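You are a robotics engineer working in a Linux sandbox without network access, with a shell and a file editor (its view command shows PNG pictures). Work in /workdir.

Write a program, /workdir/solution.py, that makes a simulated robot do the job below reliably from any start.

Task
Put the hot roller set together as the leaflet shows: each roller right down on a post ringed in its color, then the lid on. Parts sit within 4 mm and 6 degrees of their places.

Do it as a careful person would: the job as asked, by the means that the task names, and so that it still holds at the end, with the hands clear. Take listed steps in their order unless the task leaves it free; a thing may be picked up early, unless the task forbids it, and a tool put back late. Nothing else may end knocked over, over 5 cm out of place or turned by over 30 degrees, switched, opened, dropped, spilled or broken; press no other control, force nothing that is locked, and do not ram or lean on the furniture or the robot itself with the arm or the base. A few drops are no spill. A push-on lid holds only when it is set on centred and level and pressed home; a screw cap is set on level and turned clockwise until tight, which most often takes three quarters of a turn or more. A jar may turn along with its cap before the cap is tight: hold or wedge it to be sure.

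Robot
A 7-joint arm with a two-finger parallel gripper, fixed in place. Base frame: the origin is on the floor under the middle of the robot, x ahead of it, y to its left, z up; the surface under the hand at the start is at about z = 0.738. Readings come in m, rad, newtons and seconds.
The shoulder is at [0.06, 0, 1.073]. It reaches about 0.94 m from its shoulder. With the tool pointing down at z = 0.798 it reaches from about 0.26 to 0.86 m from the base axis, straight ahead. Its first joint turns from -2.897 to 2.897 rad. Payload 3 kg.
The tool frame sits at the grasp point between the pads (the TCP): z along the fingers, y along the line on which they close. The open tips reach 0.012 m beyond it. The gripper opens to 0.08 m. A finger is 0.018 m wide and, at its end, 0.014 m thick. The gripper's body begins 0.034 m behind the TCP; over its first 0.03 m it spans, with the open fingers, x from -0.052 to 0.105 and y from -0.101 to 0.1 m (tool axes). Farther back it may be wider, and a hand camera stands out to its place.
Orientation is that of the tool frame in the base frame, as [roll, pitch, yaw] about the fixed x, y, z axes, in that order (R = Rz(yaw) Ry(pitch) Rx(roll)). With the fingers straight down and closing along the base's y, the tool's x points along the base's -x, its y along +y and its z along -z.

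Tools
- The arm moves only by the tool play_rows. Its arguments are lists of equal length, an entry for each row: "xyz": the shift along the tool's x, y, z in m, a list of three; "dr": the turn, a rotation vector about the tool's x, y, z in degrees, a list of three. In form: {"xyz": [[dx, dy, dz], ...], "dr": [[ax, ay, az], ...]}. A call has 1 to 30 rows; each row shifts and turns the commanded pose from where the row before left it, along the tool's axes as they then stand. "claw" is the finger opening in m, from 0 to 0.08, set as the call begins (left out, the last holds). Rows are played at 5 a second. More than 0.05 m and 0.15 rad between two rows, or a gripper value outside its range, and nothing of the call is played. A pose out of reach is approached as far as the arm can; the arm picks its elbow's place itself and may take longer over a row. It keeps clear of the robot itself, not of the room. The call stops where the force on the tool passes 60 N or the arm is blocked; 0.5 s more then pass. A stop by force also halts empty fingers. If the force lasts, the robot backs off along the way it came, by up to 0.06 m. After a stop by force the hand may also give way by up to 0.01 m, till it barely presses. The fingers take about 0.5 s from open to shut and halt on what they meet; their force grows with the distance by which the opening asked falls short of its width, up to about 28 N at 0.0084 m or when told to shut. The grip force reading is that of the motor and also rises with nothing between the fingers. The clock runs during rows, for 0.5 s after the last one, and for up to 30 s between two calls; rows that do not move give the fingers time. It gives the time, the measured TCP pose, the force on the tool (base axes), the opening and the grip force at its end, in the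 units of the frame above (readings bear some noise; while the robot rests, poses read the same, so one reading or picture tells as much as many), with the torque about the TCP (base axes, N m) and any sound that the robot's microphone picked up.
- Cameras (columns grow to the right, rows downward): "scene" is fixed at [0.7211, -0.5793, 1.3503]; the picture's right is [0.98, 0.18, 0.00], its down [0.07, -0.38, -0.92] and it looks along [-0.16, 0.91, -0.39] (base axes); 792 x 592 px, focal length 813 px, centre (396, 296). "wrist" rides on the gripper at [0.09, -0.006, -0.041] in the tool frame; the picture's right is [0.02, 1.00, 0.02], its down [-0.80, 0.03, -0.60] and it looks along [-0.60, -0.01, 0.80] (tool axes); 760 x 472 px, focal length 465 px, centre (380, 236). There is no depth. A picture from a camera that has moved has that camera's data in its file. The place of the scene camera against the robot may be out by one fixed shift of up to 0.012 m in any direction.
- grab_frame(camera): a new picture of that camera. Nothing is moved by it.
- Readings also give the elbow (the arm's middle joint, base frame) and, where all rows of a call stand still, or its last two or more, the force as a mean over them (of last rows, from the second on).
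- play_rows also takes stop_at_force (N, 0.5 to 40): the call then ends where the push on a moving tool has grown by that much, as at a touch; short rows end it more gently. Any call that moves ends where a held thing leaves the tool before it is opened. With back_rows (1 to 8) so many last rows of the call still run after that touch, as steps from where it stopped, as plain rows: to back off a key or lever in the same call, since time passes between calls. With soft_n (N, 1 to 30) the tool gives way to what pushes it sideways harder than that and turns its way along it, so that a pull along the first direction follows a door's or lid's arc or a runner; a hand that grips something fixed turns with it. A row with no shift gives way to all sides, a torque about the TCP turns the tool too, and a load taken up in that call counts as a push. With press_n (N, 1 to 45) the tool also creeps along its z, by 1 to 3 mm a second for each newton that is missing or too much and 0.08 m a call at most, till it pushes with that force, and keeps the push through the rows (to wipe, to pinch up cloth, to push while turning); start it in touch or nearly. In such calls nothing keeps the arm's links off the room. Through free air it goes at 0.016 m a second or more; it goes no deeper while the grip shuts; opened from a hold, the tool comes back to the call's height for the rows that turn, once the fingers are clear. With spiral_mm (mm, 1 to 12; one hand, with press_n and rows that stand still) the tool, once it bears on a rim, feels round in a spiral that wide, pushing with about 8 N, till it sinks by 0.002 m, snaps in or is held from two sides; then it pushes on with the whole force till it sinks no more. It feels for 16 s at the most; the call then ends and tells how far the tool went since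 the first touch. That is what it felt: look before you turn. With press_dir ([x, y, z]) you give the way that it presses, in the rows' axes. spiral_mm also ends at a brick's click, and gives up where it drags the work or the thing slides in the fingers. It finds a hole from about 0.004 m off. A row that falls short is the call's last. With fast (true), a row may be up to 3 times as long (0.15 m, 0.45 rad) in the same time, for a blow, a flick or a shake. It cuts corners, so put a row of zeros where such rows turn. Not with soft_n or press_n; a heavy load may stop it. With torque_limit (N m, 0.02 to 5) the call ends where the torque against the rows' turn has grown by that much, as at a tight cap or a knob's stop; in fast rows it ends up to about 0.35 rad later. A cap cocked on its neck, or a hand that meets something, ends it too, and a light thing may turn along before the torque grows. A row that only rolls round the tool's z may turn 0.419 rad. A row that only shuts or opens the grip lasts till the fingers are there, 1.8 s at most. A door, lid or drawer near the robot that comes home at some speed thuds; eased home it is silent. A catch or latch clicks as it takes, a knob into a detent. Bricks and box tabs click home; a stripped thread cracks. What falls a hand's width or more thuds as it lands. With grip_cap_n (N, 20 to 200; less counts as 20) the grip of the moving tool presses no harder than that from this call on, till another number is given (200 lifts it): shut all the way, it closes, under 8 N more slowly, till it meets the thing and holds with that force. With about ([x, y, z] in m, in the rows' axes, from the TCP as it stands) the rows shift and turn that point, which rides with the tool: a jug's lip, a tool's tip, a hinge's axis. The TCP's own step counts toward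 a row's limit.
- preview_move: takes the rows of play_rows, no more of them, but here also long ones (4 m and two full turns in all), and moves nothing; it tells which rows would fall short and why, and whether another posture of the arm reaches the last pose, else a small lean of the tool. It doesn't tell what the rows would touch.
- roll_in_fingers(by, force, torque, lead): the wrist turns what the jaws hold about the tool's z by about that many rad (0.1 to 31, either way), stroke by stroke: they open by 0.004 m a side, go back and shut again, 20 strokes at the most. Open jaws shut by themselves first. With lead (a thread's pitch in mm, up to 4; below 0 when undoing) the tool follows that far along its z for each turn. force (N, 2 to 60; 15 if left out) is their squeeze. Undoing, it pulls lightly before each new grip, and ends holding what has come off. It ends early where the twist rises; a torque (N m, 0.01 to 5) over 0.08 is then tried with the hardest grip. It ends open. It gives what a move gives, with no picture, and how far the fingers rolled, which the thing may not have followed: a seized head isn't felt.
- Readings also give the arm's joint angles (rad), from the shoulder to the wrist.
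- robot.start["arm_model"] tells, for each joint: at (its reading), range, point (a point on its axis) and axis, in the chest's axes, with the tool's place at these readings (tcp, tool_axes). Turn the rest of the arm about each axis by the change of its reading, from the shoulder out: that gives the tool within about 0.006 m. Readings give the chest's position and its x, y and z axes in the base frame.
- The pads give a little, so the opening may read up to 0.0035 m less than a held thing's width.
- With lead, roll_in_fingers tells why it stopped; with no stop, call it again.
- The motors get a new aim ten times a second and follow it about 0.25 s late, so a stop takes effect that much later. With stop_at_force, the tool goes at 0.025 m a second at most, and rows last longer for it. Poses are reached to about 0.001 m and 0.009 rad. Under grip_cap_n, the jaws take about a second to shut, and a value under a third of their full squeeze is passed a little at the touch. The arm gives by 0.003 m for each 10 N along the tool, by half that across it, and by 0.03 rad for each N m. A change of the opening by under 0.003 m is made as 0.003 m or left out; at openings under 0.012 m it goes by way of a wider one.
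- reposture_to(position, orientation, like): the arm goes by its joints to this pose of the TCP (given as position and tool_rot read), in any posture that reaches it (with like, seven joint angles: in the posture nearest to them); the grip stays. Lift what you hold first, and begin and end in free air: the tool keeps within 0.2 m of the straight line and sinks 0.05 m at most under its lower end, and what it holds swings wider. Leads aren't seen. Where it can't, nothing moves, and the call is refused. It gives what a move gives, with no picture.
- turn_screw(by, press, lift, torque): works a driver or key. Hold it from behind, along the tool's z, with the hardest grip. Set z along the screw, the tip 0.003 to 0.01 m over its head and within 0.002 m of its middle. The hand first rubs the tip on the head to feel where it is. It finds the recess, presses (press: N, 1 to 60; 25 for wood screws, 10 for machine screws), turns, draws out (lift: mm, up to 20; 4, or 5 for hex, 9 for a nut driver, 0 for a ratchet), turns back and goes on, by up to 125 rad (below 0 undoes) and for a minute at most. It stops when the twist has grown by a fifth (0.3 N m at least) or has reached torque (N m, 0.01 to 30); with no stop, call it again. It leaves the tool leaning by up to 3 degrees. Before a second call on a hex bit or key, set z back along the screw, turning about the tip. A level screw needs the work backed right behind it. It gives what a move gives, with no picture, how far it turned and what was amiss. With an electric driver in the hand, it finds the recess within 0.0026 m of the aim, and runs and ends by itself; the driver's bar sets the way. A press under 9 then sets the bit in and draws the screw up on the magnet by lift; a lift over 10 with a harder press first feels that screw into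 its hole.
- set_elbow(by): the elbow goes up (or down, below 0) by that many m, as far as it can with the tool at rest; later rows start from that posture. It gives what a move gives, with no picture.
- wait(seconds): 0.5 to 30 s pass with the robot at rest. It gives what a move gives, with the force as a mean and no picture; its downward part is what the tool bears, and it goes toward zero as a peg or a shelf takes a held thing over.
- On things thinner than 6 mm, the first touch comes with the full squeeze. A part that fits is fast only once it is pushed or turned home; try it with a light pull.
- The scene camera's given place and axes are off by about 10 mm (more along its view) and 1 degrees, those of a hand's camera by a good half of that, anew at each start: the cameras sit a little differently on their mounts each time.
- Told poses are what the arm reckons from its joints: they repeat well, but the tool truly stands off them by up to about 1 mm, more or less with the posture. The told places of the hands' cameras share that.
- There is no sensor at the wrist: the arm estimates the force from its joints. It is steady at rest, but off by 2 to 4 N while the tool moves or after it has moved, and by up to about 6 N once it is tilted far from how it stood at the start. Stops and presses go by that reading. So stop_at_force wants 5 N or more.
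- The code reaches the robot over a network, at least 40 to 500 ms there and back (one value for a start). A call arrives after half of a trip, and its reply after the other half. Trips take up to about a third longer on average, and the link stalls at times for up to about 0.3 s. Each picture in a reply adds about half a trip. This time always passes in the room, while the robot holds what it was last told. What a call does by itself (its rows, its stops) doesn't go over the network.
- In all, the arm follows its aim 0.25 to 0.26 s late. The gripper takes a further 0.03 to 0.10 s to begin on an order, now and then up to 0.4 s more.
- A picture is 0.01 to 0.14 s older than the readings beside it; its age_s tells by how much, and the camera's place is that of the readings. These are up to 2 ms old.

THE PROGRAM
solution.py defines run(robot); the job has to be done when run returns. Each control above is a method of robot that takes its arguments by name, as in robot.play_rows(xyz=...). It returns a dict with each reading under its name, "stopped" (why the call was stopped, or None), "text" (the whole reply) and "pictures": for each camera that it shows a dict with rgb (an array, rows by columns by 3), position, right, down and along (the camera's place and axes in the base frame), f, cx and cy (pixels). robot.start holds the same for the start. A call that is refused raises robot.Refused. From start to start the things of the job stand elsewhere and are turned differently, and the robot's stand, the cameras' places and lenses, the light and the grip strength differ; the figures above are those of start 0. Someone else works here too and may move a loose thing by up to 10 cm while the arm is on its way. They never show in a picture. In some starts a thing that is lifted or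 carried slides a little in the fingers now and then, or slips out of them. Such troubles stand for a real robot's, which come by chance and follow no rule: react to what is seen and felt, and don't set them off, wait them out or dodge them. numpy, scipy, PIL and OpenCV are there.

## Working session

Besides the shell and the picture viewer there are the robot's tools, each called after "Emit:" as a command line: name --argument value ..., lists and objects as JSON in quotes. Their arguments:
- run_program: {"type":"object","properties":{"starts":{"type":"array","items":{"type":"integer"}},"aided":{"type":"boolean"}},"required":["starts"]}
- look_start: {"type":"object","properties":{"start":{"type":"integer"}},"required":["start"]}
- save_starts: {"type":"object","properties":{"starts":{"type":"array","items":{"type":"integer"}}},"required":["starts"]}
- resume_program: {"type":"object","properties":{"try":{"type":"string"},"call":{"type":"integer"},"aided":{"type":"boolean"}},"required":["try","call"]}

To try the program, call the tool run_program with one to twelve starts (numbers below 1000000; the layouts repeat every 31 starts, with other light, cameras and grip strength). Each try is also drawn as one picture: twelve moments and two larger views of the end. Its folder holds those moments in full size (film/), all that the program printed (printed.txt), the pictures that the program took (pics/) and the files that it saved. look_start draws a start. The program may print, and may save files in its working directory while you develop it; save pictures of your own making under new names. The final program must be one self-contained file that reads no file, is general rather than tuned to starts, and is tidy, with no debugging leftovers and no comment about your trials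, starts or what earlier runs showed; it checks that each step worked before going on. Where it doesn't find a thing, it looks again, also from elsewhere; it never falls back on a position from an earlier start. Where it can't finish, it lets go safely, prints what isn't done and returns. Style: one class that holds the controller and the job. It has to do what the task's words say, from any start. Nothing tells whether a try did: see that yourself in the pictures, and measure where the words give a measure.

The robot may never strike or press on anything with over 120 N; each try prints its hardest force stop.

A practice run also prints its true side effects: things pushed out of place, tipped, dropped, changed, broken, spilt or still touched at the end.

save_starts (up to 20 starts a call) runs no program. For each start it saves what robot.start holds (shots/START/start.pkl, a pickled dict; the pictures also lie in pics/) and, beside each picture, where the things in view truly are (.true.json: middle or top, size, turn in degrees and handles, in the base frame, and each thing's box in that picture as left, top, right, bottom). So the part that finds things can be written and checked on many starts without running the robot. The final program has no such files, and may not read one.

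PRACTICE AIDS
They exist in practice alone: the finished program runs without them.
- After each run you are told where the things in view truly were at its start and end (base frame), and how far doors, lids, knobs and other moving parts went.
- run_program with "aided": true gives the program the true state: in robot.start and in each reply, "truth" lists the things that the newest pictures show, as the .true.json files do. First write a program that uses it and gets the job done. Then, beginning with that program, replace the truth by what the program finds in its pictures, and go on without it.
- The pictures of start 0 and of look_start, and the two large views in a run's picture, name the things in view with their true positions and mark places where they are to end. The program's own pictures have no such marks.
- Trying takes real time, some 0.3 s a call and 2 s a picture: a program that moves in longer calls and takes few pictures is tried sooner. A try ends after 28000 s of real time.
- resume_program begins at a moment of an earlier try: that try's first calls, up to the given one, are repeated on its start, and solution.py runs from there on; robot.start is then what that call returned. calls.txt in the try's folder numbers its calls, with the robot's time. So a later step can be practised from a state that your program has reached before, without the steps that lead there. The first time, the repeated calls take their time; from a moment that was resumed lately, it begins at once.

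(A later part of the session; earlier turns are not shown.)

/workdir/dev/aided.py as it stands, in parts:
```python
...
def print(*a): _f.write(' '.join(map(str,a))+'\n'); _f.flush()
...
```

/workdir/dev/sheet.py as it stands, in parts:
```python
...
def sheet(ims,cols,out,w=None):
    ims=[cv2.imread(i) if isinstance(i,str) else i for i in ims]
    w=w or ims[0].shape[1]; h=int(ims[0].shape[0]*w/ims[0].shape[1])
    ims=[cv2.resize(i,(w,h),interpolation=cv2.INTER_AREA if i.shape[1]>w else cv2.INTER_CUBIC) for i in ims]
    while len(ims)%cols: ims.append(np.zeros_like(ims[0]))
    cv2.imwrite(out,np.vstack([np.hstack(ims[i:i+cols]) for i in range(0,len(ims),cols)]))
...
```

Emit:
run_program --starts '[3,4,6,13,14,15,17,18,20,21,22,25]' --aided true

```text
start 3: the program ran to its end; ended at 164 s after 130 calls; force stops 0; side effects: none; picture: runs/005_start3/film.png
truly, at the start (base frame, m): small pink roller middle [0.482, 0.392, 0.768], turned 20.0 degrees; small pink roller middle [0.633, 0.392, 0.768], turned -37.0 degrees; medium teal roller middle [0.699, 0.412, 0.768], turned -16.0 degrees; medium teal roller middle [0.559, 0.437, 0.768], turned 176.0 degrees; large purple roller middle [0.606, 0.332, 0.768], turned -112.0 degrees; large purple roller middle [0.64, 0.478, 0.768], turned -96.0 degrees; heater lid middle [0.263, 0.752, 0.786], turned 38.0 degrees
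truly, at the end (base frame, m): small pink roller middle [0.397, 0.612, 0.815], turned -15.0 degrees; small pink roller middle [0.359, 0.566, 0.815], turned 23.0 degrees; medium teal roller middle [0.436, 0.581, 0.815], turned -41.0 degrees; medium teal roller middle [0.398, 0.534, 0.815], turned -137.0 degrees; large purple roller middle [0.482, 0.545, 0.815], turned -135.0 degrees; large purple roller middle [0.444, 0.498, 0.815], turned -42.0 degrees; heater lid middle [0.422, 0.555, 0.825], turned -39.0 degrees; roller heater middle [0.422, 0.554, 0.783], turned -39.0 degrees; roller board middle [0.428, 0.561, 0.734], turned -39.0 degrees; roller leaflet middle [0.63, 0.738, 0.864], turned -37.0 degrees

start 4: the program ran to its end; ended at 169 s after 129 calls; force stops 0; side effects: none; picture: runs/005_start4/film.png
truly, at the start (base frame, m): small pink roller middle [0.558, 0.068, 0.776], turned -140.0 degrees; small pink roller middle [0.663, -0.088, 0.776], turned 133.0 degrees; medium teal roller middle [0.769, -0.128, 0.776], turned 119.0 degrees; medium teal roller middle [0.656, 0.036, 0.776], turned 179.0 degrees; large purple roller middle [0.609, -0.09, 0.776], turned -22.0 degrees; large purple roller middle [0.74, -0.012, 0.776], turned 1.0 degrees; heater lid middle [0.581, 0.467, 0.794], turned 37.0 degrees; roller heater middle [0.65, 0.182, 0.791], turned -86.0 degrees
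truly, at the end (base frame, m): small pink roller middle [0.677, 0.242, 0.823], turned 174.0 degrees; small pink roller middle [0.616, 0.237, 0.823], turned -172.0 degrees; medium teal roller middle [0.68, 0.19, 0.823], turned 89.0 degrees; medium teal roller middle [0.619, 0.186, 0.823], turned -137.0 degrees; large purple roller middle [0.685, 0.131, 0.823], turned -52.0 degrees; large purple roller middle [0.623, 0.126, 0.823], turned 50.0 degrees; heater lid middle [0.651, 0.183, 0.833], turned 94.0 degrees; roller heater middle [0.65, 0.182, 0.791], turned -86.0 degrees; roller board middle [0.659, 0.182, 0.741], turned -86.0 degrees; roller leaflet middle [0.926, 0.256, 0.871], turned -86.0 degrees

start 6: the program ran to its end; ended at 210 s after 130 calls; force stops 0; side effects: none; picture: runs/005_start6/film.png
truly, at the start (base frame, m): small pink roller middle [0.569, -0.053, 0.775], turned 53.0 degrees; small pink roller middle [0.695, -0.155, 0.775], turned -37.0 degrees; medium teal roller middle [0.787, -0.196, 0.775], turned -47.0 degrees; medium teal roller middle [0.691, -0.074, 0.775], turned -50.0 degrees; large purple roller middle [0.583, -0.175, 0.775], turned -171.0 degrees; large purple roller middle [0.794, -0.068, 0.775], turned -139.0 degrees; heater lid middle [0.691, 0.423, 0.793], turned -121.0 degrees
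truly, at the end (base frame, m): small pink roller middle [0.717, 0.177, 0.822], turned 15.0 degrees; small pink roller middle [0.656, 0.178, 0.822], turned 19.0 degrees; medium teal roller middle [0.717, 0.126, 0.822], turned -71.0 degrees; medium teal roller middle [0.656, 0.126, 0.822], turned -2.0 degrees; large purple roller middle [0.716, 0.068, 0.822], turned 163.0 degrees; large purple roller middle [0.655, 0.068, 0.822], turned -92.0 degrees; heater lid middle [0.686, 0.12, 0.832], turned -91.0 degrees; roller heater middle [0.686, 0.12, 0.79], turned -91.0 degrees; roller board middle [0.696, 0.12, 0.741], turned -91.0 degrees; roller leaflet middle [0.966, 0.104, 0.87], turned -90.0 degrees

start 13: the program ran to its end; ended at 204 s after 129 calls; force stops 0; side effects: none; picture: runs/005_start13/film.png
truly, at the start (base frame, m): small pink roller middle [0.551, -0.199, 0.774], turned 165.0 degrees; small pink roller middle [0.644, -0.322, 0.774], turned -124.0 degrees; medium teal roller middle [0.757, -0.335, 0.774], turned -171.0 degrees; medium teal roller middle [0.678, -0.202, 0.774], turned -162.0 degrees; large purple roller middle [0.591, -0.312, 0.774], turned -115.0 degrees; large purple roller middle [0.769, -0.203, 0.774], turned 7.0 degrees; heater lid middle [0.633, 0.205, 0.791], turned -107.0 degrees; coral towel middle [0.612, -0.578, 0.759], its own corners [[0.575, -0.464, 0.743], [0.533, -0.57, 0.744], [0.51, -0.689, 0.745], [0.606, -0.484, 0.78]], 29% lying open
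truly, at the end (base frame, m): small pink roller middle [0.69, 0.01, 0.82], turned 142.0 degrees; small pink roller middle [0.631, 0.013, 0.82], turned -54.0 degrees; medium teal roller middle [0.689, -0.038, 0.82], turned 169.0 degrees; medium teal roller middle [0.63, -0.038, 0.82], turned -103.0 degrees; large purple roller middle [0.687, -0.096, 0.82], turned 180.0 degrees; large purple roller middle [0.629, -0.095, 0.82], turned 64.0 degrees; heater lid middle [0.66, -0.044, 0.829], turned -92.0 degrees; roller heater middle [0.659, -0.044, 0.789], turned -92.0 degrees; roller board middle [0.669, -0.044, 0.74], turned -92.0 degrees; roller leaflet middle [0.941, -0.109, 0.87], turned -92.0 degrees

start 14: the program ran to its end; ended at 153 s after 129 calls; force stops 0; side effects: none; picture: runs/005_start14/film.png
truly, at the start (base frame, m): small pink roller middle [0.572, -0.138, 0.778], turned -52.0 degrees; small pink roller middle [0.676, -0.27, 0.778], turned -113.0 degrees; medium teal roller middle [0.746, -0.282, 0.778], turned 142.0 degrees; medium teal roller middle [0.675, -0.177, 0.778], turned 11.0 degrees; large purple roller middle [0.588, -0.248, 0.778], turned -98.0 degrees; large purple roller middle [0.775, -0.188, 0.778], turned -27.0 degrees; heater lid middle [0.639, 0.245, 0.795], turned -167.0 degrees; roller heater middle [0.672, 0.013, 0.793], turned -91.0 degrees; roller board middle [0.682, 0.013, 0.745], turned -91.0 degrees
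truly, at the end (base frame, m): small pink roller middle [0.702, 0.068, 0.824], turned -81.0 degrees; small pink roller middle [0.714, -0.238, 0.76], turned -53.0 degrees; medium teal roller middle [0.702, 0.018, 0.824], turned 120.0 degrees; medium teal roller middle [0.644, 0.02, 0.824], turned 69.0 degrees; large purple roller middle [0.701, -0.038, 0.824], turned -116.0 degrees; large purple roller middle [0.642, -0.038, 0.824], turned 30.0 degrees; heater lid middle [0.672, 0.012, 0.833], turned -91.0 degrees; roller heater middle [0.672, 0.013, 0.793], turned -91.0 degrees; roller board middle [0.682, 0.013, 0.745], turned -91.0 degrees; roller leaflet middle [0.957, 0.014, 0.874], turned -92.0 degrees

start 15: the program ran to its end; ended at 176 s after 129 calls; force stops 0; side effects: none; picture: runs/005_start15/film.png
truly, at the start (base frame, m): small pink roller middle [0.598, -0.096, 0.782], turned 47.0 degrees; small pink roller middle [0.671, -0.278, 0.782], turned 52.0 degrees; medium teal roller middle [0.741, -0.264, 0.782], turned -179.0 degrees; medium teal roller middle [0.668, -0.154, 0.782], turned -91.0 degrees; large purple roller middle [0.592, -0.255, 0.782], turned 154.0 degrees; large purple roller middle [0.762, -0.156, 0.782], turned 100.0 degrees; heater lid middle [0.641, 0.295, 0.8], turned 48.0 degrees; roller heater middle [0.666, 0.034, 0.797], turned -87.0 degrees; roller board middle [0.675, 0.034, 0.748], turned -87.0 degrees
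truly, at the end (base frame, m): small pink roller middle [0.694, 0.092, 0.829], turned 18.0 degrees; small pink roller middle [0.633, 0.089, 0.829], turned 122.0 degrees; medium teal roller middle [0.696, 0.042, 0.829], turned 163.0 degrees; medium teal roller middle [0.636, 0.038, 0.829], turned -31.0 degrees; large purple roller middle [0.699, -0.017, 0.829], turned 140.0 degrees; large purple roller middle [0.639, -0.021, 0.829], turned 159.0 degrees; heater lid middle [0.666, 0.034, 0.839], turned 93.0 degrees; roller heater middle [0.666, 0.034, 0.797], turned -87.0 degrees; roller board middle [0.675, 0.034, 0.748], turned -87.0 degrees; roller leaflet middle [0.944, 0.076, 0.878], turned -88.0 degrees

start 17: the program ran to its end; ended at 209 s after 129 calls; force stops 1, the hardest at 60 N; side effects: none; picture: runs/005_start17/film.png
truly, at the start (base frame, m): small pink roller middle [0.593, -0.015, 0.774], turned -117.0 degrees; small pink roller middle [0.647, -0.159, 0.774], turned -98.0 degrees; medium teal roller middle [0.726, -0.162, 0.774], turned -61.0 degrees; medium teal roller middle [0.656, -0.051, 0.774], turned -103.0 degrees; large purple roller middle [0.578, -0.141, 0.774], turned 129.0 degrees; large purple roller middle [0.732, -0.061, 0.774], turned 5.0 degrees; heater lid middle [0.629, 0.402, 0.792], turned -72.0 degrees; roller heater middle [0.651, 0.131, 0.789], turned -91.0 degrees; roller board middle [0.66, 0.131, 0.739], turned -91.0 degrees
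truly, at the end (base frame, m): small pink roller middle [0.682, 0.188, 0.821], turned -159.0 degrees; small pink roller middle [0.621, 0.189, 0.821], turned -41.0 degrees; medium teal roller middle [0.682, 0.136, 0.821], turned -92.0 degrees; medium teal roller middle [0.62, 0.138, 0.821], turned -57.0 degrees; large purple roller middle [0.681, 0.078, 0.821], turned 100.0 degrees; large purple roller middle [0.62, 0.079, 0.821], turned 52.0 degrees; heater lid middle [0.651, 0.131, 0.831], turned -91.0 degrees; roller heater middle [0.651, 0.131, 0.789], turned -91.0 degrees; roller board middle [0.66, 0.131, 0.739], turned -91.0 degrees; roller leaflet middle [0.921, 0.145, 0.869], turned -90.0 degrees

start 18: the program ran to its end; ended at 151 s after 129 calls; force stops 0; side effects: none; picture: runs/005_start18/film.png
truly, at the start (base frame, m): small pink roller middle [0.567, -0.17, 0.777], turned 59.0 degrees; small pink roller middle [0.632, -0.345, 0.777], turned 111.0 degrees; medium teal roller middle [0.737, -0.354, 0.777], turned 102.0 degrees; medium teal roller middle [0.659, -0.227, 0.777], turned -69.0 degrees; large purple roller middle [0.564, -0.341, 0.777], turned 3.0 degrees; large purple roller middle [0.745, -0.26, 0.777], turned -109.0 degrees; heater lid middle [0.631, 0.184, 0.795], turned 77.0 degrees; roller heater middle [0.665, -0.046, 0.793], turned -92.0 degrees; roller board middle [0.675, -0.047, 0.743], turned -92.0 degrees
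truly, at the end (base frame, m): small pink roller middle [0.697, 0.011, 0.825], turned 33.0 degrees; small pink roller middle [0.636, 0.013, 0.825], turned -177.0 degrees; medium teal roller middle [0.696, -0.041, 0.825], turned 84.0 degrees; medium teal roller middle [0.635, -0.04, 0.825], turned -7.0 degrees; large purple roller middle [0.694, -0.101, 0.825], turned -8.0 degrees; large purple roller middle [0.633, -0.099, 0.825], turned -47.0 degrees; heater lid middle [0.665, -0.045, 0.835], turned 88.0 degrees; roller heater middle [0.665, -0.046, 0.793], turned -92.0 degrees; roller board middle [0.675, -0.047, 0.743], turned -92.0 degrees; roller leaflet middle [0.941, -0.125, 0.873], turned -92.0 degrees

start 20: the program ran to its end; ended at 186 s after 129 calls; force stops 0; side effects: none; picture: runs/005_start20/film.png
truly, at the start (base frame, m): small pink roller middle [0.561, 0.001, 0.774], turned -105.0 degrees; small pink roller middle [0.658, -0.148, 0.774], turned -73.0 degrees; medium teal roller middle [0.765, -0.1, 0.774], turned -35.0 degrees; medium teal roller middle [0.666, -0.034, 0.774], turned 97.0 degrees; large purple roller middle [0.571, -0.153, 0.774], turned -8.0 degrees; large purple roller middle [0.762, -0.039, 0.774], turned 99.0 degrees; heater lid middle [0.605, 0.416, 0.792], turned 141.0 degrees; coral towel middle [0.672, -0.397, 0.759], its own corners [[0.618, -0.289, 0.743], [0.592, -0.401, 0.744], [0.587, -0.521, 0.745], [0.652, -0.304, 0.78]], 29% lying open
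truly, at the end (base frame, m): small pink roller middle [0.663, 0.198, 0.821], turned -140.0 degrees; small pink roller middle [0.603, 0.191, 0.821], turned -9.0 degrees; medium teal roller middle [0.669, 0.148, 0.821], turned -63.0 degrees; medium teal roller middle [0.61, 0.14, 0.821], turned 150.0 degrees; large purple roller middle [0.677, 0.089, 0.821], turned -27.0 degrees; large purple roller middle [0.616, 0.082, 0.821], turned 152.0 degrees; heater lid middle [0.641, 0.137, 0.831], turned 97.0 degrees; roller heater middle [0.64, 0.138, 0.789], turned -83.0 degrees; roller board middle [0.65, 0.14, 0.74], turned -83.0 degrees; roller leaflet middle [0.914, 0.213, 0.87], turned -83.0 degrees

start 21: the program crashed; ended at 104 s after 85 calls; force stops 0; side effects: none; picture: runs/005_start21/film.png
truly, at the start (base frame, m): small pink roller middle [0.559, 0.055, 0.769], turned 47.0 degrees; small pink roller middle [0.661, -0.076, 0.769], turned 0.0 degrees; medium teal roller middle [0.742, -0.104, 0.769], turned 1.0 degrees; medium teal roller middle [0.646, 0.034, 0.769], turned -99.0 degrees; large purple roller middle [0.564, -0.097, 0.769], turned 46.0 degrees; large purple roller middle [0.733, 0.0, 0.769], turned -55.0 degrees; heater lid middle [0.643, 0.477, 0.786], turned 16.0 degrees; roller heater middle [0.634, 0.183, 0.784], turned -83.0 degrees; roller board middle [0.644, 0.184, 0.736], turned -83.0 degrees
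truly, at the end (base frame, m): small pink roller middle [0.657, 0.241, 0.815], turned 5.0 degrees; small pink roller middle [0.598, 0.234, 0.815], turned 58.0 degrees; medium teal roller middle [0.744, -0.103, 0.769], turned 4.0 degrees; medium teal roller middle [0.604, 0.185, 0.815], turned -52.0 degrees; large purple roller middle [0.591, -0.02, 0.769], turned 44.0 degrees; large purple roller middle [0.733, 0.0, 0.769], turned -55.0 degrees; heater lid middle [0.643, 0.477, 0.786], turned 16.0 degrees; roller heater middle [0.634, 0.183, 0.784], turned -83.0 degrees; roller board middle [0.644, 0.184, 0.736], turned -83.0 degrees; roller leaflet middle [0.912, 0.216, 0.866], turned -83.0 degrees; coral towel middle [0.666, -0.352, 0.755], its own corners [[0.612, -0.245, 0.739], [0.586, -0.356, 0.739], [0.581, -0.477, 0.74], [0.646, -0.26, 0.776]], 29% lying open
Traceback (most recent call last):
  File "solution.py", line 41, in run
    try: job(j)
         ~~~^^^
  File "solution.py", line 65, in job
    j.go(post-.004*Z,R,step=.005,stop_at_force=8,tag='insert'); j.look('seated'); print('  ',j.find(t['name'],j.pose()[0])[0])
    ~~~~^^^^^^^^^^^^^^^^^^^^^^^^^^^^^^^^^^^^^^^^^^^^^^^^^^^^^^
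  File "solution.py", line 21, in go
    s.last=s.r.play_rows(xyz=xyz,dr=dr,**k)
           ~~~~~~~~~~~~~^^^^^^^^^^^^^^^^^^^
Refused: xyz must be a list of 1 to 30 entries

start 22: the program ran to its end; ended at 175 s after 130 calls; force stops 1, the hardest at 60 N; side effects: none; picture: runs/005_start22/film.png
truly, at the start (base frame, m): small pink roller middle [0.576, 0.013, 0.773], turned 32.0 degrees; small pink roller middle [0.705, -0.102, 0.773], turned -58.0 degrees; medium teal roller middle [0.761, -0.112, 0.773], turned -123.0 degrees; medium teal roller middle [0.685, 0.025, 0.773], turned -117.0 degrees; large purple roller middle [0.56, -0.109, 0.773], turned 77.0 degrees; large purple roller middle [0.765, 0.009, 0.773], turned -83.0 degrees; heater lid middle [0.632, 0.449, 0.791], turned 173.0 degrees
truly, at the end (base frame, m): small pink roller middle [0.7, 0.218, 0.821], turned -10.0 degrees; small pink roller middle [0.64, 0.216, 0.821], turned -5.0 degrees; medium teal roller middle [0.692, -0.041, 0.758], turned -137.0 degrees; medium teal roller middle [0.641, 0.165, 0.821], turned -74.0 degrees; large purple roller middle [0.705, 0.109, 0.821], turned 43.0 degrees; large purple roller middle [0.644, 0.106, 0.821], turned -38.0 degrees; heater lid middle [0.672, 0.16, 0.83], turned 92.0 degrees; roller heater middle [0.672, 0.16, 0.789], turned -88.0 degrees; roller board middle [0.682, 0.16, 0.739], turned -88.0 degrees; roller leaflet middle [0.949, 0.19, 0.869], turned -86.0 degrees

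start 25: the program ran to its end; ended at 149 s after 129 calls; force stops 0; side effects: none; picture: runs/005_start25/film.png
truly, at the start (base frame, m): small pink roller middle [0.599, -0.105, 0.782], turned -50.0 degrees; small pink roller middle [0.671, -0.2, 0.782], turned -39.0 degrees; medium teal roller middle [0.729, -0.226, 0.782], turned 72.0 degrees; medium teal roller middle [0.671, -0.089, 0.782], turned -154.0 degrees; large purple roller middle [0.587, -0.201, 0.782], turned -135.0 degrees; large purple roller middle [0.749, -0.075, 0.782], turned -113.0 degrees; heater lid middle [0.609, 0.306, 0.8], turned 9.0 degrees; roller heater middle [0.658, 0.074, 0.797], turned -92.0 degrees; roller board middle [0.668, 0.074, 0.748], turned -92.0 degrees
truly, at the end (base frame, m): small pink roller middle [0.69, 0.129, 0.829], turned -84.0 degrees; small pink roller middle [0.63, 0.131, 0.829], turned 20.0 degrees; medium teal roller middle [0.689, 0.079, 0.829], turned 46.0 degrees; medium teal roller middle [0.628, 0.081, 0.829], turned -105.0 degrees; large purple roller middle [0.687, 0.022, 0.829], turned 164.0 degrees; large purple roller middle [0.627, 0.023, 0.829], turned -66.0 degrees; heater lid middle [0.658, 0.074, 0.838], turned 88.0 degrees; roller heater middle [0.658, 0.074, 0.797], turned -92.0 degrees; roller board middle [0.668, 0.074, 0.748], turned -92.0 degrees; roller leaflet middle [0.938, 0.007, 0.878], turned -92.0 degrees
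```

```bash
cd /workdir/runs; f(){ sed -e "s/: the force on the tool changed.*tool got //" -e "s/{'stopped.*//" -e "s/\[{'name': 'roller heater.*//" -e "s/'size.*'tilt/tilt/" -e "s/'foot_top_z.*}//" | cut -c1-260; }; echo 14; grep -A8 "pink roller \[ 0.676" 005_start14/out.txt | f; echo 22; grep -A8 "teal roller \[ 0.761" 005_start22/out.txt | f; echo 21; grep -A7 "teal roller \[ 0.742" 005_start21/out.txt | f;  tail -8 005_start21/out.txt | f; grep -h -B2 -A1 "60 N" 005_start*/out.txt | f
cd ..; python - <<'E'
import pickle,glob,numpy as np
from scipy.spatial.transform import Rotation as Rot
for f in sorted(glob.glob('runs/00[45]*/log.pkl')):
    o=[]
    for t,l,r in pickle.load(open(f,'rb')):
        if t in('held','lidheld'):
            R=Rot.from_euler('xyz',l['tool_rot']).as_matrix(); p=np.array(l['position'])
            x=min([x for x in r['truth'] if x['name'].endswith('roller' if t=='held' else 'lid')],key=lambda x:np.linalg.norm(x['centre']-p),default=None)
            if x: o.append(' '.join(map(str,(R.T@(x['centre']-p)*1000).round().astype(int)))+' t%d'%x['tilt'])
    print(f[14:17],' | '.join(o))
E
```

```text
14
small pink roller [ 0.676 -0.27   0.778]
   [0.676, -0.27, 0.778]
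  down [-0.1 -0.2 -0.8] None 35.2 [-0.7, 1.9, -2.1] 0.0417 0.1 
  claw 0.0 0.0248 35.9 [-1.3, 2.2, -2.1] 36.7
  lift [-0.1 -0.1 -0.3] stopped in row 5: the held thing left the tool; the commanded pose is now the measured one 38.5 [-0.9, 0.9, -0.4] 0.0 27.1 
  carry [0.4 0.2 0.1] None 42.0 [-0.3, 1.1, -0.9] 0.0 27.5 
   {'name': 'small pink roller', 'centre': [0.702, 0.068, 0.824], tilt': 0,  [0.6439 0.0692 0.8976] 
  insert [0.5 0.4 8.6] stopped in row 1245.2 [0.0, 1.7, -1.2] 0.0 27.2 
   {'name': 'small pink roller', 'centre': [0.702, 0.068, 0.824], tilt': 0, 
22
medium teal roller [ 0.761 -0.112  0.773]
   [0.698, -0.047, 0.769]
  down [ 0.  -0.5  0. ] None 63.4 [-0.4, 0.8, 0.1] 0.0479 0.0 
  claw 0.0 0.0 42.1 [-0.4, 1.3, -0.1] 64.5
  lift [-0.3 -0.2  0.1] None 66.5 [0.5, 1.0, -0.5] 0.0 42.0 
  carry [0.8 0.6 0.3] None 69.1 [-0.1, 0.2, 0.8] 0.0 42.2 
   {'name': 'medium teal roller', 'centre': [0.685, 0.025, 0.773], tilt': 0,  [0.7029 0.1678 0.896 ] 
  insert [ 0.1 -0.8  9.6] stopped in row 1272.6 [-0.4, 1.2, 1.7] 0.0 42.4 
   {'name': 'medium teal roller', 'centre': [0.685, 0.025, 0.773], tilt': 0, 
21
medium teal roller [ 0.742 -0.104  0.769]
   [0.742, -0.104, 0.769]
  down [ 0.1  0.8 -0.2] None 59.9 [0.3, -1.1, 0.5] 0.0473 0.0 
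  claw 0.0 0.0308 64.7 [-0.2, -1.0, 1.3] 61.0
  lift [  0.2  -0.1 -29.3] stopped in row 4: the held thing left the tool; the commanded pose is now the measured one 62.5 [-0.1, 0.0, 1.7] 0.0 49.4 
  carry [-0.4 -0.9  0.1] None 65.8 [-0.3, -0.7, 0.7] 0.0 49.3 
   {'name': 'medium teal roller', 'centre': [0.646, 0.034, 0.769], tilt': 0,  [0.662  0.1916 0.8877] 
  insert [0.6 0.2 8.5] stopped in row 1269.3 [0.2, 0.1, 1.0] 0.0 50.0 
   {'name': 'medium teal roller', 'centre': [0.604, 0.185, 0.815], tilt': 0, 
large purple roller [ 0.564 -0.097  0.769]
   [0.564, -0.097, 0.769]
  down [-0.3 -0.6  0.2] None 98.5 [0.4, 0.0, 0.9] 0.0539 0.0 
  claw 0.0 0.0367 64.0 [0.3, 0.2, 1.2] 100.1
  lift [-0.1  0.1 -0.7] None 102.1 [1.2, -0.7, 0.3] 0.0367 63.0 
  carry [ -58.4 -130.6    6.6] stopped in row 5: the held thing left the tool; the commanded pose is now the measured one 103.7 [-0.2, 0.0, 0.1] 0.0 49.3 {'heard': 'thud', 'stopped in row 5': 'the held thing left the tool; the commanded pose is now the measure
   {'name': 'large purple roller', 'centre': [0.591, -0.02, 0.769], tilt': 0,  [0.6109 0.0056 0.8942] 
small pink roller [ 0.593 -0.015  0.774]
   [0.593, -0.015, 0.774]
  down [-0.3  0.5  3.6] stopped in row 4: the force on the tool passed its limit at 60 N (the readings are from after the stop); the commanded pose is now the measured one 24.6 [-1.3, -1.5, 0.6] 0.043 0.1 {'stops so far': '1, the hardest at 60 N', 'stopped in 
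  claw 0.0 0.025 31.5 [-1.3, -1.5, 0.5] 26.0
  lift [-0.8 -0.4  0.1] None 28.6 [-0.2, -1.6, 0.8] 0.025 31.5 {'stops so far': '1, the hardest at 60 N'}
  carry [-0.1  0.6 -0.1] None 31.6 [-0.2, -2.0, 1.5] 0.025 32.0 {'stops so far': '1, the hardest at 60 N'}
   {'name': 'small pink roller', 'centre': [0.683, 0.187, 0.87], tilt': 0,  [0.6824 0.1884 0.8964] 
  insert [-0.2  1.   9.2] stopped in row 1235.9 [-3.3, 0.8, 2.4] 0.025 32.1 {'stops so far': '1, the hardest at 60 N', 'stopped in row 12': "the force on the tool changed by as much as was asked; the commanded pose now lies on the row's line, as far along as t
   {'name': 'small pink roller', 'centre': [0.682, 0.188, 0.821], tilt': 1, 
  claw 0.036 0.0362 0.1 [-0.5, -0.4, 1.5] 38.0
  up [-0.1  0.7 -0.9] None 39.8 [-0.6, -2.0, 0.3] 0.0362 0.0 {'stops so far': '1, the hardest at 60 N'}
  None [ 0.8 -0.2  0.7] None 42.1 [0.4, -1.1, 1.5] 0.0362 0.0 {'stops so far': '1, the hardest at 60 N'}
   {'name': 'small pink roller', 'centre': [0.682, 0.188, 0.821], tilt': 0, 
small pink roller [ 0.647 -0.159  0.774]
  None [-1.3  0.4 -0.8] None 45.6 [-2.0, -1.4, 1.5] 0.0362 0.0 {'stops so far': '1, the hardest at 60 N'}
  None [ 0.6 -0.1  0.5] None 47.9 [-0.4, -0.2, 1.0] 0.043 0.1 {'stops so far': '1, the hardest at 60 N'}
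   [0.647, -0.159, 0.774]
  down [-0.4 -0.6 -0.5] None 50.3 [-0.6, -0.6, 1.1] 0.043 0.1 {'stops so far': '1, the hardest at 60 N'}
  claw 0.0 0.0259 32.2 [-0.7, -0.2, 1.3] 51.7
  lift [ 0.6  0.2 -0.3] None 54.3 [-0.8, -0.6, 0.9] 0.0259 31.9 {'stops so far': '1, the hardest at 60 N'}
  carry [ 1.4 -0.2  1.9] None 58.1 [0.4, -1.7, 0.0] 0.0259 31.9 {'stops so far': '1, the hardest at 60 N'}
   {'name': 'small pink roller', 'centre': [0.623, 0.189, 0.876], tilt': 2,  [0.6229 0.1887 0.8984] 
  insert [-0.  -0.2  5.1] stopped in row 1262.6 [-0.7, -1.3, 2.7] 0.0259 32.2 {'stops so far': '1, the hardest at 60 N', 'stopped in row 12': "the force on the tool changed by as much as was asked; the commanded pose now lies on the row's line, as far along as
   {'name': 'small pink roller', 'centre': [0.621, 0.189, 0.821], tilt': 1, 
  claw 0.036 0.0358 0.0 [-0.6, -1.2, 2.0] 64.6
  up [-0.2 -0.1  0. ] None 66.3 [-1.1, -0.4, 1.9] 0.0358 0.1 {'stops so far': '1, the hardest at 60 N'}
  None [ 0.3 -0.5 -0.7] None 68.6 [0.0, -1.8, 1.8] 0.0358 0.0 {'stops so far': '1, the hardest at 60 N'}
   {'name': 'small pink roller', 'centre': [0.621, 0.189, 0.821], tilt': 0, 
medium teal roller [ 0.726 -0.162  0.774]
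  None [0.5 0.2 0.8] None 71.9 [0.3, -0.5, 1.3] 0.0358 0.1 {'stops so far': '1, the hardest at 60 N'}
  None [ 0.2  0.5 -0.1] None 74.2 [-1.6, -1.4, 0.8] 0.049 0.0 {'stops so far': '1, the hardest at 60 N'}
   [0.726, -0.162, 0.774]
  down [ 0.3  0.3 -0.1] None 76.5 [-1.3, -1.2, 2.0] 0.049 0.0 {'stops so far': '1, the hardest at 60 N'}
  claw 0.0 0.0322 31.8 [-1.2, -1.1, 1.6] 78.5
  lift [-0.8 -0.2  0.2] None 81.1 [-1.2, -0.2, -0.3] 0.0322 31.7 {'stops so far': '1, the hardest at 60 N'}
  carry [-0.5 -0.8 -1.9] None 84.7 [0.5, -1.8, 1.7] 0.0322 32.1 {'stops so far': '1, the hardest at 60 N'}
   {'name': 'medium teal roller', 'centre': [0.681, 0.136, 0.872], tilt': 1,  [0.6811 0.1359 0.8946] 
  insert [0.4 0.  5.4] stopped in row 1288.9 [-1.0, -1.1, 2.4] 0.0322 32.2 {'stops so far': '1, the hardest at 60 N', 'stopped in row 12': "the force on the tool changed by as much as was asked; the commanded pose now lies on the row's line, as far along as th
   {'name': 'medium teal roller', 'centre': [0.682, 0.136, 0.821], tilt': 0, 
  claw 0.042 0.0423 0.1 [-0.7, -1.3, 1.4] 91.1
  up [-0.1  0.2  0.1] None 92.8 [-0.3, -0.2, 1.2] 0.0423 0.0 {'stops so far': '1, the hardest at 60 N'}
  None [-0.2 -0.3 -0.5] None 94.9 [-1.0, -0.5, 1.0] 0.0423 0.1 {'stops so far': '1, the hardest at 60 N'}
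   {'name': 'medium teal roller', 'centre': [0.682, 0.136, 0.821], tilt': 0, 
medium teal roller [ 0.656 -0.051  0.774]
  None [ 0.6 -0.   0. ] None 97.7 [0.4, 0.2, 1.6] 0.0423 0.1 {'stops so far': '1, the hardest at 60 N'}
  None [-0.5  0.3 -0.6] None 100.0 [-0.7, 0.0, 1.5] 0.0493 0.0 {'stops so far': '1, the hardest at 60 N'}
   [0.656, -0.051, 0.774]
  down [ 0.6 -1.2  1.2] None 102.4 [-0.5, -0.8, 2.2] 0.0493 0.0 {'stops so far': '1, the hardest at 60 N'}
  claw 0.0 0.0322 31.4 [-1.0, -0.9, 3.4] 104.3
  lift [-0.7  0.9 -0.1] None 107.0 [0.8, -1.6, 0.7] 0.0322 31.4 {'stops so far': '1, the hardest at 60 N'}
  carry [ 0.8 -1.2  0.8] None 109.7 [0.4, -1.1, 0.6] 0.0322 31.7 {'stops so far': '1, the hardest at 60 N'}
   {'name': 'medium teal roller', 'centre': [0.62, 0.137, 0.873], tilt': 2,  [0.6214 0.1365 0.8973] 
  insert [-0.1 -0.   6.5] stopped in row 12113.9 [-0.4, -0.7, 2.0] 0.032 31.6 {'stops so far': '1, the hardest at 60 N', 'stopped in row 12': "the force on the tool changed by as much as was asked; the commanded pose now lies on the row's line, as far along as
   {'name': 'medium teal roller', 'centre': [0.62, 0.137, 0.821], tilt': 1, 
  claw 0.042 0.0421 0.1 [-0.7, -0.4, 1.1] 116.0
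  up [-0.   0.3  0.1] None 117.8 [-1.2, 0.0, 0.4] 0.0421 0.1 {'stops so far': '1, the hardest at 60 N'}
  None [ 0.5 -0.5  0.2] None 119.9 [-0.7, -0.9, 1.3] 0.0421 0.1 {'stops so far': '1, the hardest at 60 N'}
   {'name': 'medium teal roller', 'centre': [0.62, 0.138, 0.821], tilt': 0, 
large purple roller [ 0.578 -0.141  0.774]
  None [ 0.2  0.4 -1.3] None 123.2 [0.1, -1.6, 0.7] 0.0421 0.0 {'stops so far': '1, the hardest at 60 N'}
  None [ 0.4 -0.1  0.3] None 125.5 [0.2, -0.3, 1.4] 0.0551 0.1 {'stops so far': '1, the hardest at 60 N'}
   [0.578, -0.141, 0.774]
  down [ 0.5 -0.2 -0.1] None 127.9 [-0.3, -0.5, 1.0] 0.0551 0.1 {'stops so far': '1, the hardest at 60 N'}
  claw 0.0 0.0394 32.2 [0.0, -0.4, 1.0] 129.8
  lift [-1.1  0.3  0.2] None 132.5 [-1.6, -0.7, -0.3] 0.0394 31.4 {'stops so far': '1, the hardest at 60 N'}
  carry [ 0.4 -0.2  0.3] None 135.5 [-0.2, -1.9, 0.3] 0.0394 32.1 {'stops so far': '1, the hardest at 60 N'}
   {'name': 'large purple roller', 'centre': [0.681, 0.077, 0.873], tilt': 1,  [0.681  0.0775 0.8968] 
  insert [-0.1  0.4  5.5] stopped in row 12139.8 [-2.2, -1.4, 2.0] 0.0394 31.9 {'stops so far': '1, the hardest at 60 N', 'stopped in row 12': "the force on the tool changed by as much as was asked; the commanded pose now lies on the row's line, as far along a
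   {'name': 'large purple roller', 'centre': [0.68, 0.078, 0.821], tilt': 0, 
  claw 0.048 0.0484 0.0 [-2.0, -1.5, 1.4] 141.9
  up [-0.5  0.2 -0.6] None 143.6 [-0.3, -0.1, 1.1] 0.0484 0.0 {'stops so far': '1, the hardest at 60 N'}
  None [-0.2  0.4  0.4] None 145.9 [0.2, -1.6, 1.0] 0.0484 0.1 {'stops so far': '1, the hardest at 60 N'}
   {'name': 'large purple roller', 'centre': [0.68, 0.078, 0.821], tilt': 0, 
large purple roller [ 0.732 -0.061  0.774]
  None [ 0.  -1.1  0.4] None 148.7 [-1.9, 0.3, 1.3] 0.0484 0.0 {'stops so far': '1, the hardest at 60 N'}
  None [ 0.1 -0.5  0.1] None 151.0 [0.1, -0.9, 1.1] 0.0554 0.0 {'stops so far': '1, the hardest at 60 N'}
   [0.732, -0.061, 0.774]
  down [0.2 0.6 0.3] None 153.5 [-1.3, -0.9, 1.8] 0.0554 0.1 {'stops so far': '1, the hardest at 60 N'}
  claw 0.0 0.0391 31.3 [-1.1, -1.0, 1.5] 155.3
  lift [-0.8 -0.7 -0.2] None 158.0 [-1.2, -1.5, 0.1] 0.0391 32.1 {'stops so far': '1, the hardest at 60 N'}
  carry [ 0.8 -0.2 -1. ] None 160.6 [-0.5, -0.7, 0.3] 0.0391 31.8 {'stops so far': '1, the hardest at 60 N'}
   {'name': 'large purple roller', 'centre': [0.621, 0.079, 0.872], tilt': 0,  [0.6204 0.0786 0.8955] 
  insert [-0.1  0.4  6. ] stopped in row 12164.8 [-1.2, -1.9, 2.8] 0.0391 32.2 {'stops so far': '1, the hardest at 60 N', 'stopped in row 12': "the force on the tool changed by as much as was asked; the commanded pose now lies on the row's line, as far along a
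   {'name': 'large purple roller', 'centre': [0.62, 0.079, 0.821], tilt': 0, 
  claw 0.048 0.0481 0.1 [-0.4, -1.1, 1.4] 166.9
  up [-0.4 -0.7 -0.2] None 168.7 [-0.9, -0.1, 0.0] 0.0481 0.0 {'stops so far': '1, the hardest at 60 N'}
  None [ 0.2  0.6 -0.7] None 170.8 [-0.7, -1.4, -0.5] 0.0481 0.0 {'stops so far': '1, the hardest at 60 N'}
   {'name': 'large purple roller', 'centre': [0.62, 0.079, 0.821], tilt': 0, 
  None [-0.8 -0.2  1. ] None 173.9 [-0.1, -1.5, 0.7] 0.0481 0.0 {'stops so far': '1, the hardest at 60 N'}
  None [-0.2 -0.  -0. ] None 176.9 [-0.4, -1.0, 1.1] 0.0481 0.0 {'stops so far': '1, the hardest at 60 N'}
  None [ 0.3 -0.2  0.7] None 181.0 [-0.5, 0.2, 1.3] 0.0481 0.1 {'stops so far': '1, the hardest at 60 N'}
{'name': 'heater lid', 'centre': [0.629, 0.402, 0.792], tilt': 0, 
  None [-0.4  0.8  0. ] None 183.6 [-0.7, -0.9, 1.0] 0.0349 0.1 {'stops so far': '1, the hardest at 60 N'}
  down [-0.3 -0.5  5.2] stopped in row 11187.6 [1.0, 0.1, 1.8] 0.0349 0.1 {'stops so far': '1, the hardest at 60 N', 'stopped in row 11': "the force on the tool changed by as much as was asked; the commanded pose now lies on the row's line, as far along as the
[0.629  0.402  0.8362]
  None [ 0.2  0.1 -0.2] None 188.7 [0.1, 0.3, 0.8] 0.0349 0.0 {'stops so far': '1, the hardest at 60 N'}
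  claw 0.0 0.0158 32.4 [1.3, -1.3, 1.1] 190.1
  lift [ 0.8 -0.2 -0.2] None 192.9 [-1.1, -0.8, -2.6] 0.0158 31.6 {'stops so far': '1, the hardest at 60 N'}
  carry [-0.5  0.1 -0.4] None 196.1 [-1.3, -0.5, -2.1] 0.0158 32.1 {'stops so far': '1, the hardest at 60 N'}
  lower [0.7 0.4 0.4] None 199.1 [-0.4, -0.2, -1.5] 0.0158 32.4 {'stops so far': '1, the hardest at 60 N'}
[{'name': 'heater lid', 'centre': [0.651, 0.132, 0.847], tilt': 0, ]
  set [0.3 0.  8.8] stopped in row 6202.0 [-1.8, -2.4, 1.5] 0.0158 31.3 {'stops so far': '1, the hardest at 60 N', 'stopped in row 6': "the force on the tool changed by as much as was asked; the commanded pose now lies on the row's line, as far along as the to
  claw 0.035 0.0347 0.0 [0.1, -1.5, 1.5] 203.4
  None [-0.6  0.   0.2] None 204.8 [-1.0, -0.6, 0.7] 0.0347 0.2 {'stops so far': '1, the hardest at 60 N'}
  None [-0.3 -0.3 -0.4] None 207.8 [0.1, -0.5, 1.2] 0.0347 0.0 {'stops so far': '1, the hardest at 60 N'}
[{'name': 'heater lid', 'centre': [0.651, 0.131, 0.831], tilt': 0, ]
--
medium teal roller [0.685 0.025 0.773]
   [0.685, 0.025, 0.773]
  down [-0.2 -0.9  3.9] stopped in row 4: the force on the tool passed its limit at 60 N (the readings are from after the stop); the commanded pose is now the measured one 83.2 [-1.3, 0.8, 0.3] 0.0479 0.1 {'stops so far': '1, the hardest at 60 N', 'stopped in 
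  claw 0.0 0.031 54.6 [-1.3, 0.8, 0.2] 84.3
  lift [0.  0.7 0. ] None 86.4 [0.1, 2.1, -0.1] 0.031 55.0 {'stops so far': '1, the hardest at 60 N'}
  carry [ 0.5 -0.4  1.2] None 88.5 [0.5, -0.2, -0.7] 0.031 54.7 {'stops so far': '1, the hardest at 60 N'}
   {'name': 'medium teal roller', 'centre': [0.642, 0.165, 0.87], tilt': 1,  [0.642  0.1647 0.8969] 
  insert [ 0.7 -0.5  9.1] stopped in row 1292.0 [1.4, -2.1, 1.1] 0.031 55.2 {'stops so far': '1, the hardest at 60 N', 'stopped in row 12': "the force on the tool changed by as much as was asked; the commanded pose now lies on the row's line, as far along as t
   {'name': 'medium teal roller', 'centre': [0.642, 0.165, 0.821], tilt': 1, 
  claw 0.041 0.0409 0.1 [-0.5, 0.7, 0.4] 93.5
  up [-0.8 -0.9  0.1] None 95.0 [-0.5, 1.1, -1.7] 0.0409 0.2 {'stops so far': '1, the hardest at 60 N'}
  None [-0.6  0.4 -0.1] None 97.0 [-0.8, 1.1, -1.7] 0.0409 0.1 {'stops so far': '1, the hardest at 60 N'}
   {'name': 'medium teal roller', 'centre': [0.641, 0.165, 0.821], tilt': 0, 
large purple roller [ 0.56  -0.109  0.773]
  None [ 2.   0.9 -1.1] None 100.4 [0.2, 0.9, 0.6] 0.0409 0.1 {'stops so far': '1, the hardest at 60 N'}
  None [-1.3 -0.6 -0.2] None 102.9 [-0.2, 1.6, -0.2] 0.0548 0.1 {'stops so far': '1, the hardest at 60 N'}
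   [0.56, -0.109, 0.773]
  down [-0.5 -0.6 -0.9] None 104.7 [0.5, 1.0, 0.1] 0.0548 0.1 {'stops so far': '1, the hardest at 60 N'}
  claw 0.0 0.0393 55.2 [0.6, 1.1, 0.0] 105.9
  lift [0.  0.3 0.2] None 108.0 [0.4, 1.4, -1.5] 0.0393 55.2 {'stops so far': '1, the hardest at 60 N'}
  carry [ 1.2  0.2 -0.6] None 110.9 [-1.0, 0.8, 0.3] 0.0393 55.1 {'stops so far': '1, the hardest at 60 N'}
   {'name': 'large purple roller', 'centre': [0.705, 0.109, 0.872], tilt': 1,  [0.7053 0.1088 0.8951] 
  insert [ 0.1 -0.5  5. ] stopped in row 12114.6 [-0.3, 0.3, 1.6] 0.0393 55.3 {'stops so far': '1, the hardest at 60 N', 'stopped in row 12': "the force on the tool changed by as much as was asked; the commanded pose now lies on the row's line, as far along as
   {'name': 'large purple roller', 'centre': [0.704, 0.108, 0.821], tilt': 0, 
  claw 0.048 0.0482 0.1 [-0.7, 0.3, 0.3] 116.2
  up [-0.4  0.4  0. ] None 117.7 [0.3, 1.7, -0.7] 0.0482 0.1 {'stops so far': '1, the hardest at 60 N'}
  None [0.3 0.  0.1] None 119.7 [-0.3, 0.8, -0.7] 0.0482 0.2 {'stops so far': '1, the hardest at 60 N'}
   {'name': 'large purple roller', 'centre': [0.704, 0.108, 0.821], tilt': 0, 
large purple roller [0.765 0.009 0.773]
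  None [ 0.8 -0.3 -0.5] None 121.9 [-0.4, 1.6, -0.3] 0.0482 0.1 {'stops so far': '1, the hardest at 60 N'}
  None [-0.3 -0.1  0.8] None 123.6 [-1.2, 0.8, 0.6] 0.0551 0.1 {'stops so far': '1, the hardest at 60 N'}
   [0.765, 0.009, 0.773]
  down [-0.1  0.7 -0.3] None 125.5 [-1.0, 1.7, 0.7] 0.0551 0.1 {'stops so far': '1, the hardest at 60 N'}
  claw 0.0 0.0389 54.8 [-1.2, 1.3, 0.3] 127.1
  lift [-0.2 -0.1 -0.7] None 129.1 [-0.4, 0.1, -0.6] 0.0389 54.8 {'stops so far': '1, the hardest at 60 N'}
  carry [0.4 0.6 1. ] None 131.2 [-0.5, 0.3, -0.8] 0.0389 54.5 {'stops so far': '1, the hardest at 60 N'}
   {'name': 'large purple roller', 'centre': [0.644, 0.107, 0.874], tilt': 0,  [0.6439 0.1071 0.8967] 
  insert [-0.  -0.9  4.7] stopped in row 12134.9 [-1.1, 0.8, 0.8] 0.0389 54.6 {'stops so far': '1, the hardest at 60 N', 'stopped in row 12': "the force on the tool changed by as much as was asked; the commanded pose now lies on the row's line, as far along as
   {'name': 'large purple roller', 'centre': [0.644, 0.106, 0.821], tilt': 0, 
  claw 0.048 0.0479 0.1 [-1.0, 0.9, 0.2] 136.3
  up [-0.3 -0.5  0.2] None 137.8 [-0.4, 1.2, -0.7] 0.0479 0.0 {'stops so far': '1, the hardest at 60 N'}
  None [ 1.2  0.6 -0.5] None 139.8 [-1.0, 0.3, -1.8] 0.0479 0.0 {'stops so far': '1, the hardest at 60 N'}
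   {'name': 'large purple roller', 'centre': [0.644, 0.106, 0.821], tilt': 0, 
  None [ 0.9 -1.3  0.8] None 143.1 [-0.9, 0.6, -0.1] 0.0479 0.1 {'stops so far': '1, the hardest at 60 N'}
  None [-1.1  1.2 -0. ] None 146.2 [-0.9, 0.6, -0.7] 0.0479 0.1 {'stops so far': '1, the hardest at 60 N'}
  None [-0.2 -0.2  0.2] None 149.6 [-1.2, 0.7, -0.5] 0.0479 0.1 {'stops so far': '1, the hardest at 60 N'}
{'name': 'heater lid', 'centre': [0.632, 0.449, 0.791], tilt': 0, 
  None [ 0.1 -0.3 -1. ] None 153.2 [-0.6, 1.3, 0.5] 0.035 0.1 {'stops so far': '1, the hardest at 60 N'}
  down [-0.1 -0.3  5. ] stopped in row 10156.4 [-0.5, 0.4, 1.6] 0.0347 0.1 {'stops so far': '1, the hardest at 60 N', 'stopped in row 10': "the force on the tool changed by as much as was asked; the commanded pose now lies on the row's line, as far along as th
[0.632 0.449 0.835]
  None [ 0.2 -0.4  0. ] None 157.3 [-0.3, 0.5, -0.2] 0.035 0.1 {'stops so far': '1, the hardest at 60 N'}
  claw 0.0 0.0158 55.2 [-0.2, 0.7, -0.2] 158.4
  lift [-0.2  0.4 -0.5] None 160.7 [0.2, 0.8, -1.9] 0.0158 54.8 {'stops so far': '1, the hardest at 60 N'}
  carry [0.3 0.2 1. ] None 163.9 [-0.5, 1.4, -0.8] 0.0158 55.3 {'stops so far': '1, the hardest at 60 N'}
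  lower [ 0.1  0.5 -0.7] None 166.5 [-1.0, 0.6, -1.3] 0.0158 55.0 {'stops so far': '1, the hardest at 60 N'}
[{'name': 'heater lid', 'centre': [0.672, 0.16, 0.846], tilt': 0, ]
  set [0.5 0.  8.5] stopped in row 5168.7 [-1.4, -0.2, 0.2] 0.0158 55.1 {'stops so far': '1, the hardest at 60 N', 'stopped in row 5': "the force on the tool changed by as much as was asked; the commanded pose now lies on the row's line, as far along as the to
  claw 0.035 0.0347 0.2 [-0.7, -0.5, -0.4] 169.8
  None [ 0.1  0.3 -0.1] None 171.0 [-0.4, 0.0, -0.8] 0.0347 0.1 {'stops so far': '1, the hardest at 60 N'}
  None [ 0.2 -1.3  0.6] None 174.4 [-0.4, 1.5, -1.4] 0.0347 0.0 {'stops so far': '1, the hardest at 60 N'}
[{'name': 'heater lid', 'centre': [0.672, 0.16, 0.83], tilt': 0, ]
10/ -1 -1 22 t1 | 0 1 21 t2 | 0 0 21 t1 | -1 0 21 t1 | 0 -1 21 t1 | 0 0 21 t1 | -1 0 43 t0
12/ 1 0 23 t0 | 0 0 23 t2 | 1 1 23 t2 | 0 0 25 t2 | 1 0 23 t0 | -1 1 24 t0 | -1 0 43 t0
9/l 0 0 22 t0 | 0 0 22 t1 | 1 1 23 t0 | -1 -1 25 t1 | 0 1 22 t1 | -1 0 21 t0 | 0 0 42 t0
13/ 0 0 22 t0 | 0 1 22 t2 | 1 1 23 t1 | 1 0 21 t0 | 0 0 22 t1 | 0 0 22 t0 | 1 0 41 t1
14/ 1 -1 23 t1 | -42 -39 74 t0 | -1 0 22 t0 | -1 0 22 t0 | 1 0 23 t0 | 0 0 23 t0 | 1 0 43 t0
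15/ -1 0 24 t0 | 0 1 23 t1 | 0 0 24 t0 | 0 -1 23 t1 | 0 1 23 t0 | 1 0 23 t1 | 1 1 44 t0
17/ -2 -1 26 t0 | 0 0 22 t2 | 0 0 23 t1 | 1 1 24 t2 | 0 0 24 t1 | -1 0 23 t0 | 0 1 45 t1
18/ 0 0 24 t1 | 0 1 24 t1 | 1 1 24 t2 | 0 -1 24 t0 | 0 0 24 t0 | 0 0 24 t0 | -1 -1 44 t1
20/ 1 0 24 t1 | 0 1 22 t0 | 1 0 24 t0 | 0 0 23 t0 | 0 0 24 t1 | 1 0 23 t0 | -1 0 44 t0
21/ 0 1 23 t1 | 0 -1 23 t0 | 33 37 73 t0 | -1 0 21 t1 | 9 -30 125 t0
22/ 0 -1 23 t1 | -1 1 22 t1 | 35 36 75 t0 | 0 0 27 t1 | 0 0 23 t1 | 0 0 23 t0 | 1 0 44 t0
25/ 0 0 24 t0 | 0 0 23 t1 | 0 0 21 t1 | 0 0 23 t1 | 1 0 24 t0 | -1 0 22 t1 | 0 0 43 t0
3/l 0 0 23 t1 | -1 1 22 t0 | 0 0 21 t1 | -3 1 22 t1 | 1 1 22 t1 | -1 0 23 t1 | 2 0 43 t0
4/l 0 1 25 t1 | 1 0 25 t0 | 2 0 25 t2 | 0 0 24 t1 | 0 1 26 t0 | 0 0 24 t0 | 0 -1 43 t0
6/l 1 0 24 t1 | 0 0 23 t1 | 0 0 23 t1 | 1 0 22 t0 | 1 0 23 t0 | 1 0 24 t0 | 0 0 43 t0
```

```bash
cd /workdir; python - <<'E'
import pickle,sys;sys.path.insert(0,'dev');from sheet import *
L=pickle.load(open('runs/005_start22/log.pkl','rb'))
for t,l,r in L[14:21]: print(t,l['time'],l['position'],[(x['centre'],x['tilt']) for x in r['truth'] if 'teal' in x['name']])
def g(tag,i=0): return [list(r['pictures'].values())[0]['rgb'][...,::-1] for t,l,r in L if t==tag][i]
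ims=[g('roller',2),g('hover',2),g('roller',3)]
L=pickle.load(open('runs/005_start14/log.pkl','rb')); ims+=[g('roller',2),g('rollers'),g('survey')]
for s in (3,6,20):
    L=pickle.load(open(f'runs/005_start{s}/log.pkl','rb')); ims+=[g('lid',0),g('lid',1)]
sheet(ims,3,'/tmp/s.png',500)
E
```

```text
held 49.6 [0.6411, 0.2147, 0.8962] [([0.761, -0.112, 0.773], 0), ([0.685, 0.025, 0.773], 0)]
seated 51.6 [0.6404, 0.2155, 0.884] [([0.761, -0.112, 0.773], 0), ([0.685, 0.025, 0.773], 0)]
check 56.1 [0.6671, 0.1601, 0.9837] [([0.761, -0.112, 0.773], 0), ([0.685, 0.025, 0.773], 0)]
roller 58.5 [0.7271, -0.1057, 0.9341] [([0.761, -0.112, 0.773], 0), ([0.685, 0.025, 0.773], 0)]
hover 60.2 [0.761, -0.1122, 0.8476] [([0.698, -0.047, 0.769], 68), ([0.685, 0.025, 0.773], 0)]
gripped 64.5 [0.698, -0.0474, 0.7969] [([0.692, -0.041, 0.758], 90), ([0.685, 0.025, 0.773], 0)]
held 69.1 [0.7029, 0.1678, 0.896] [([0.692, -0.041, 0.758], 90), ([0.685, 0.025, 0.773], 0)]
```

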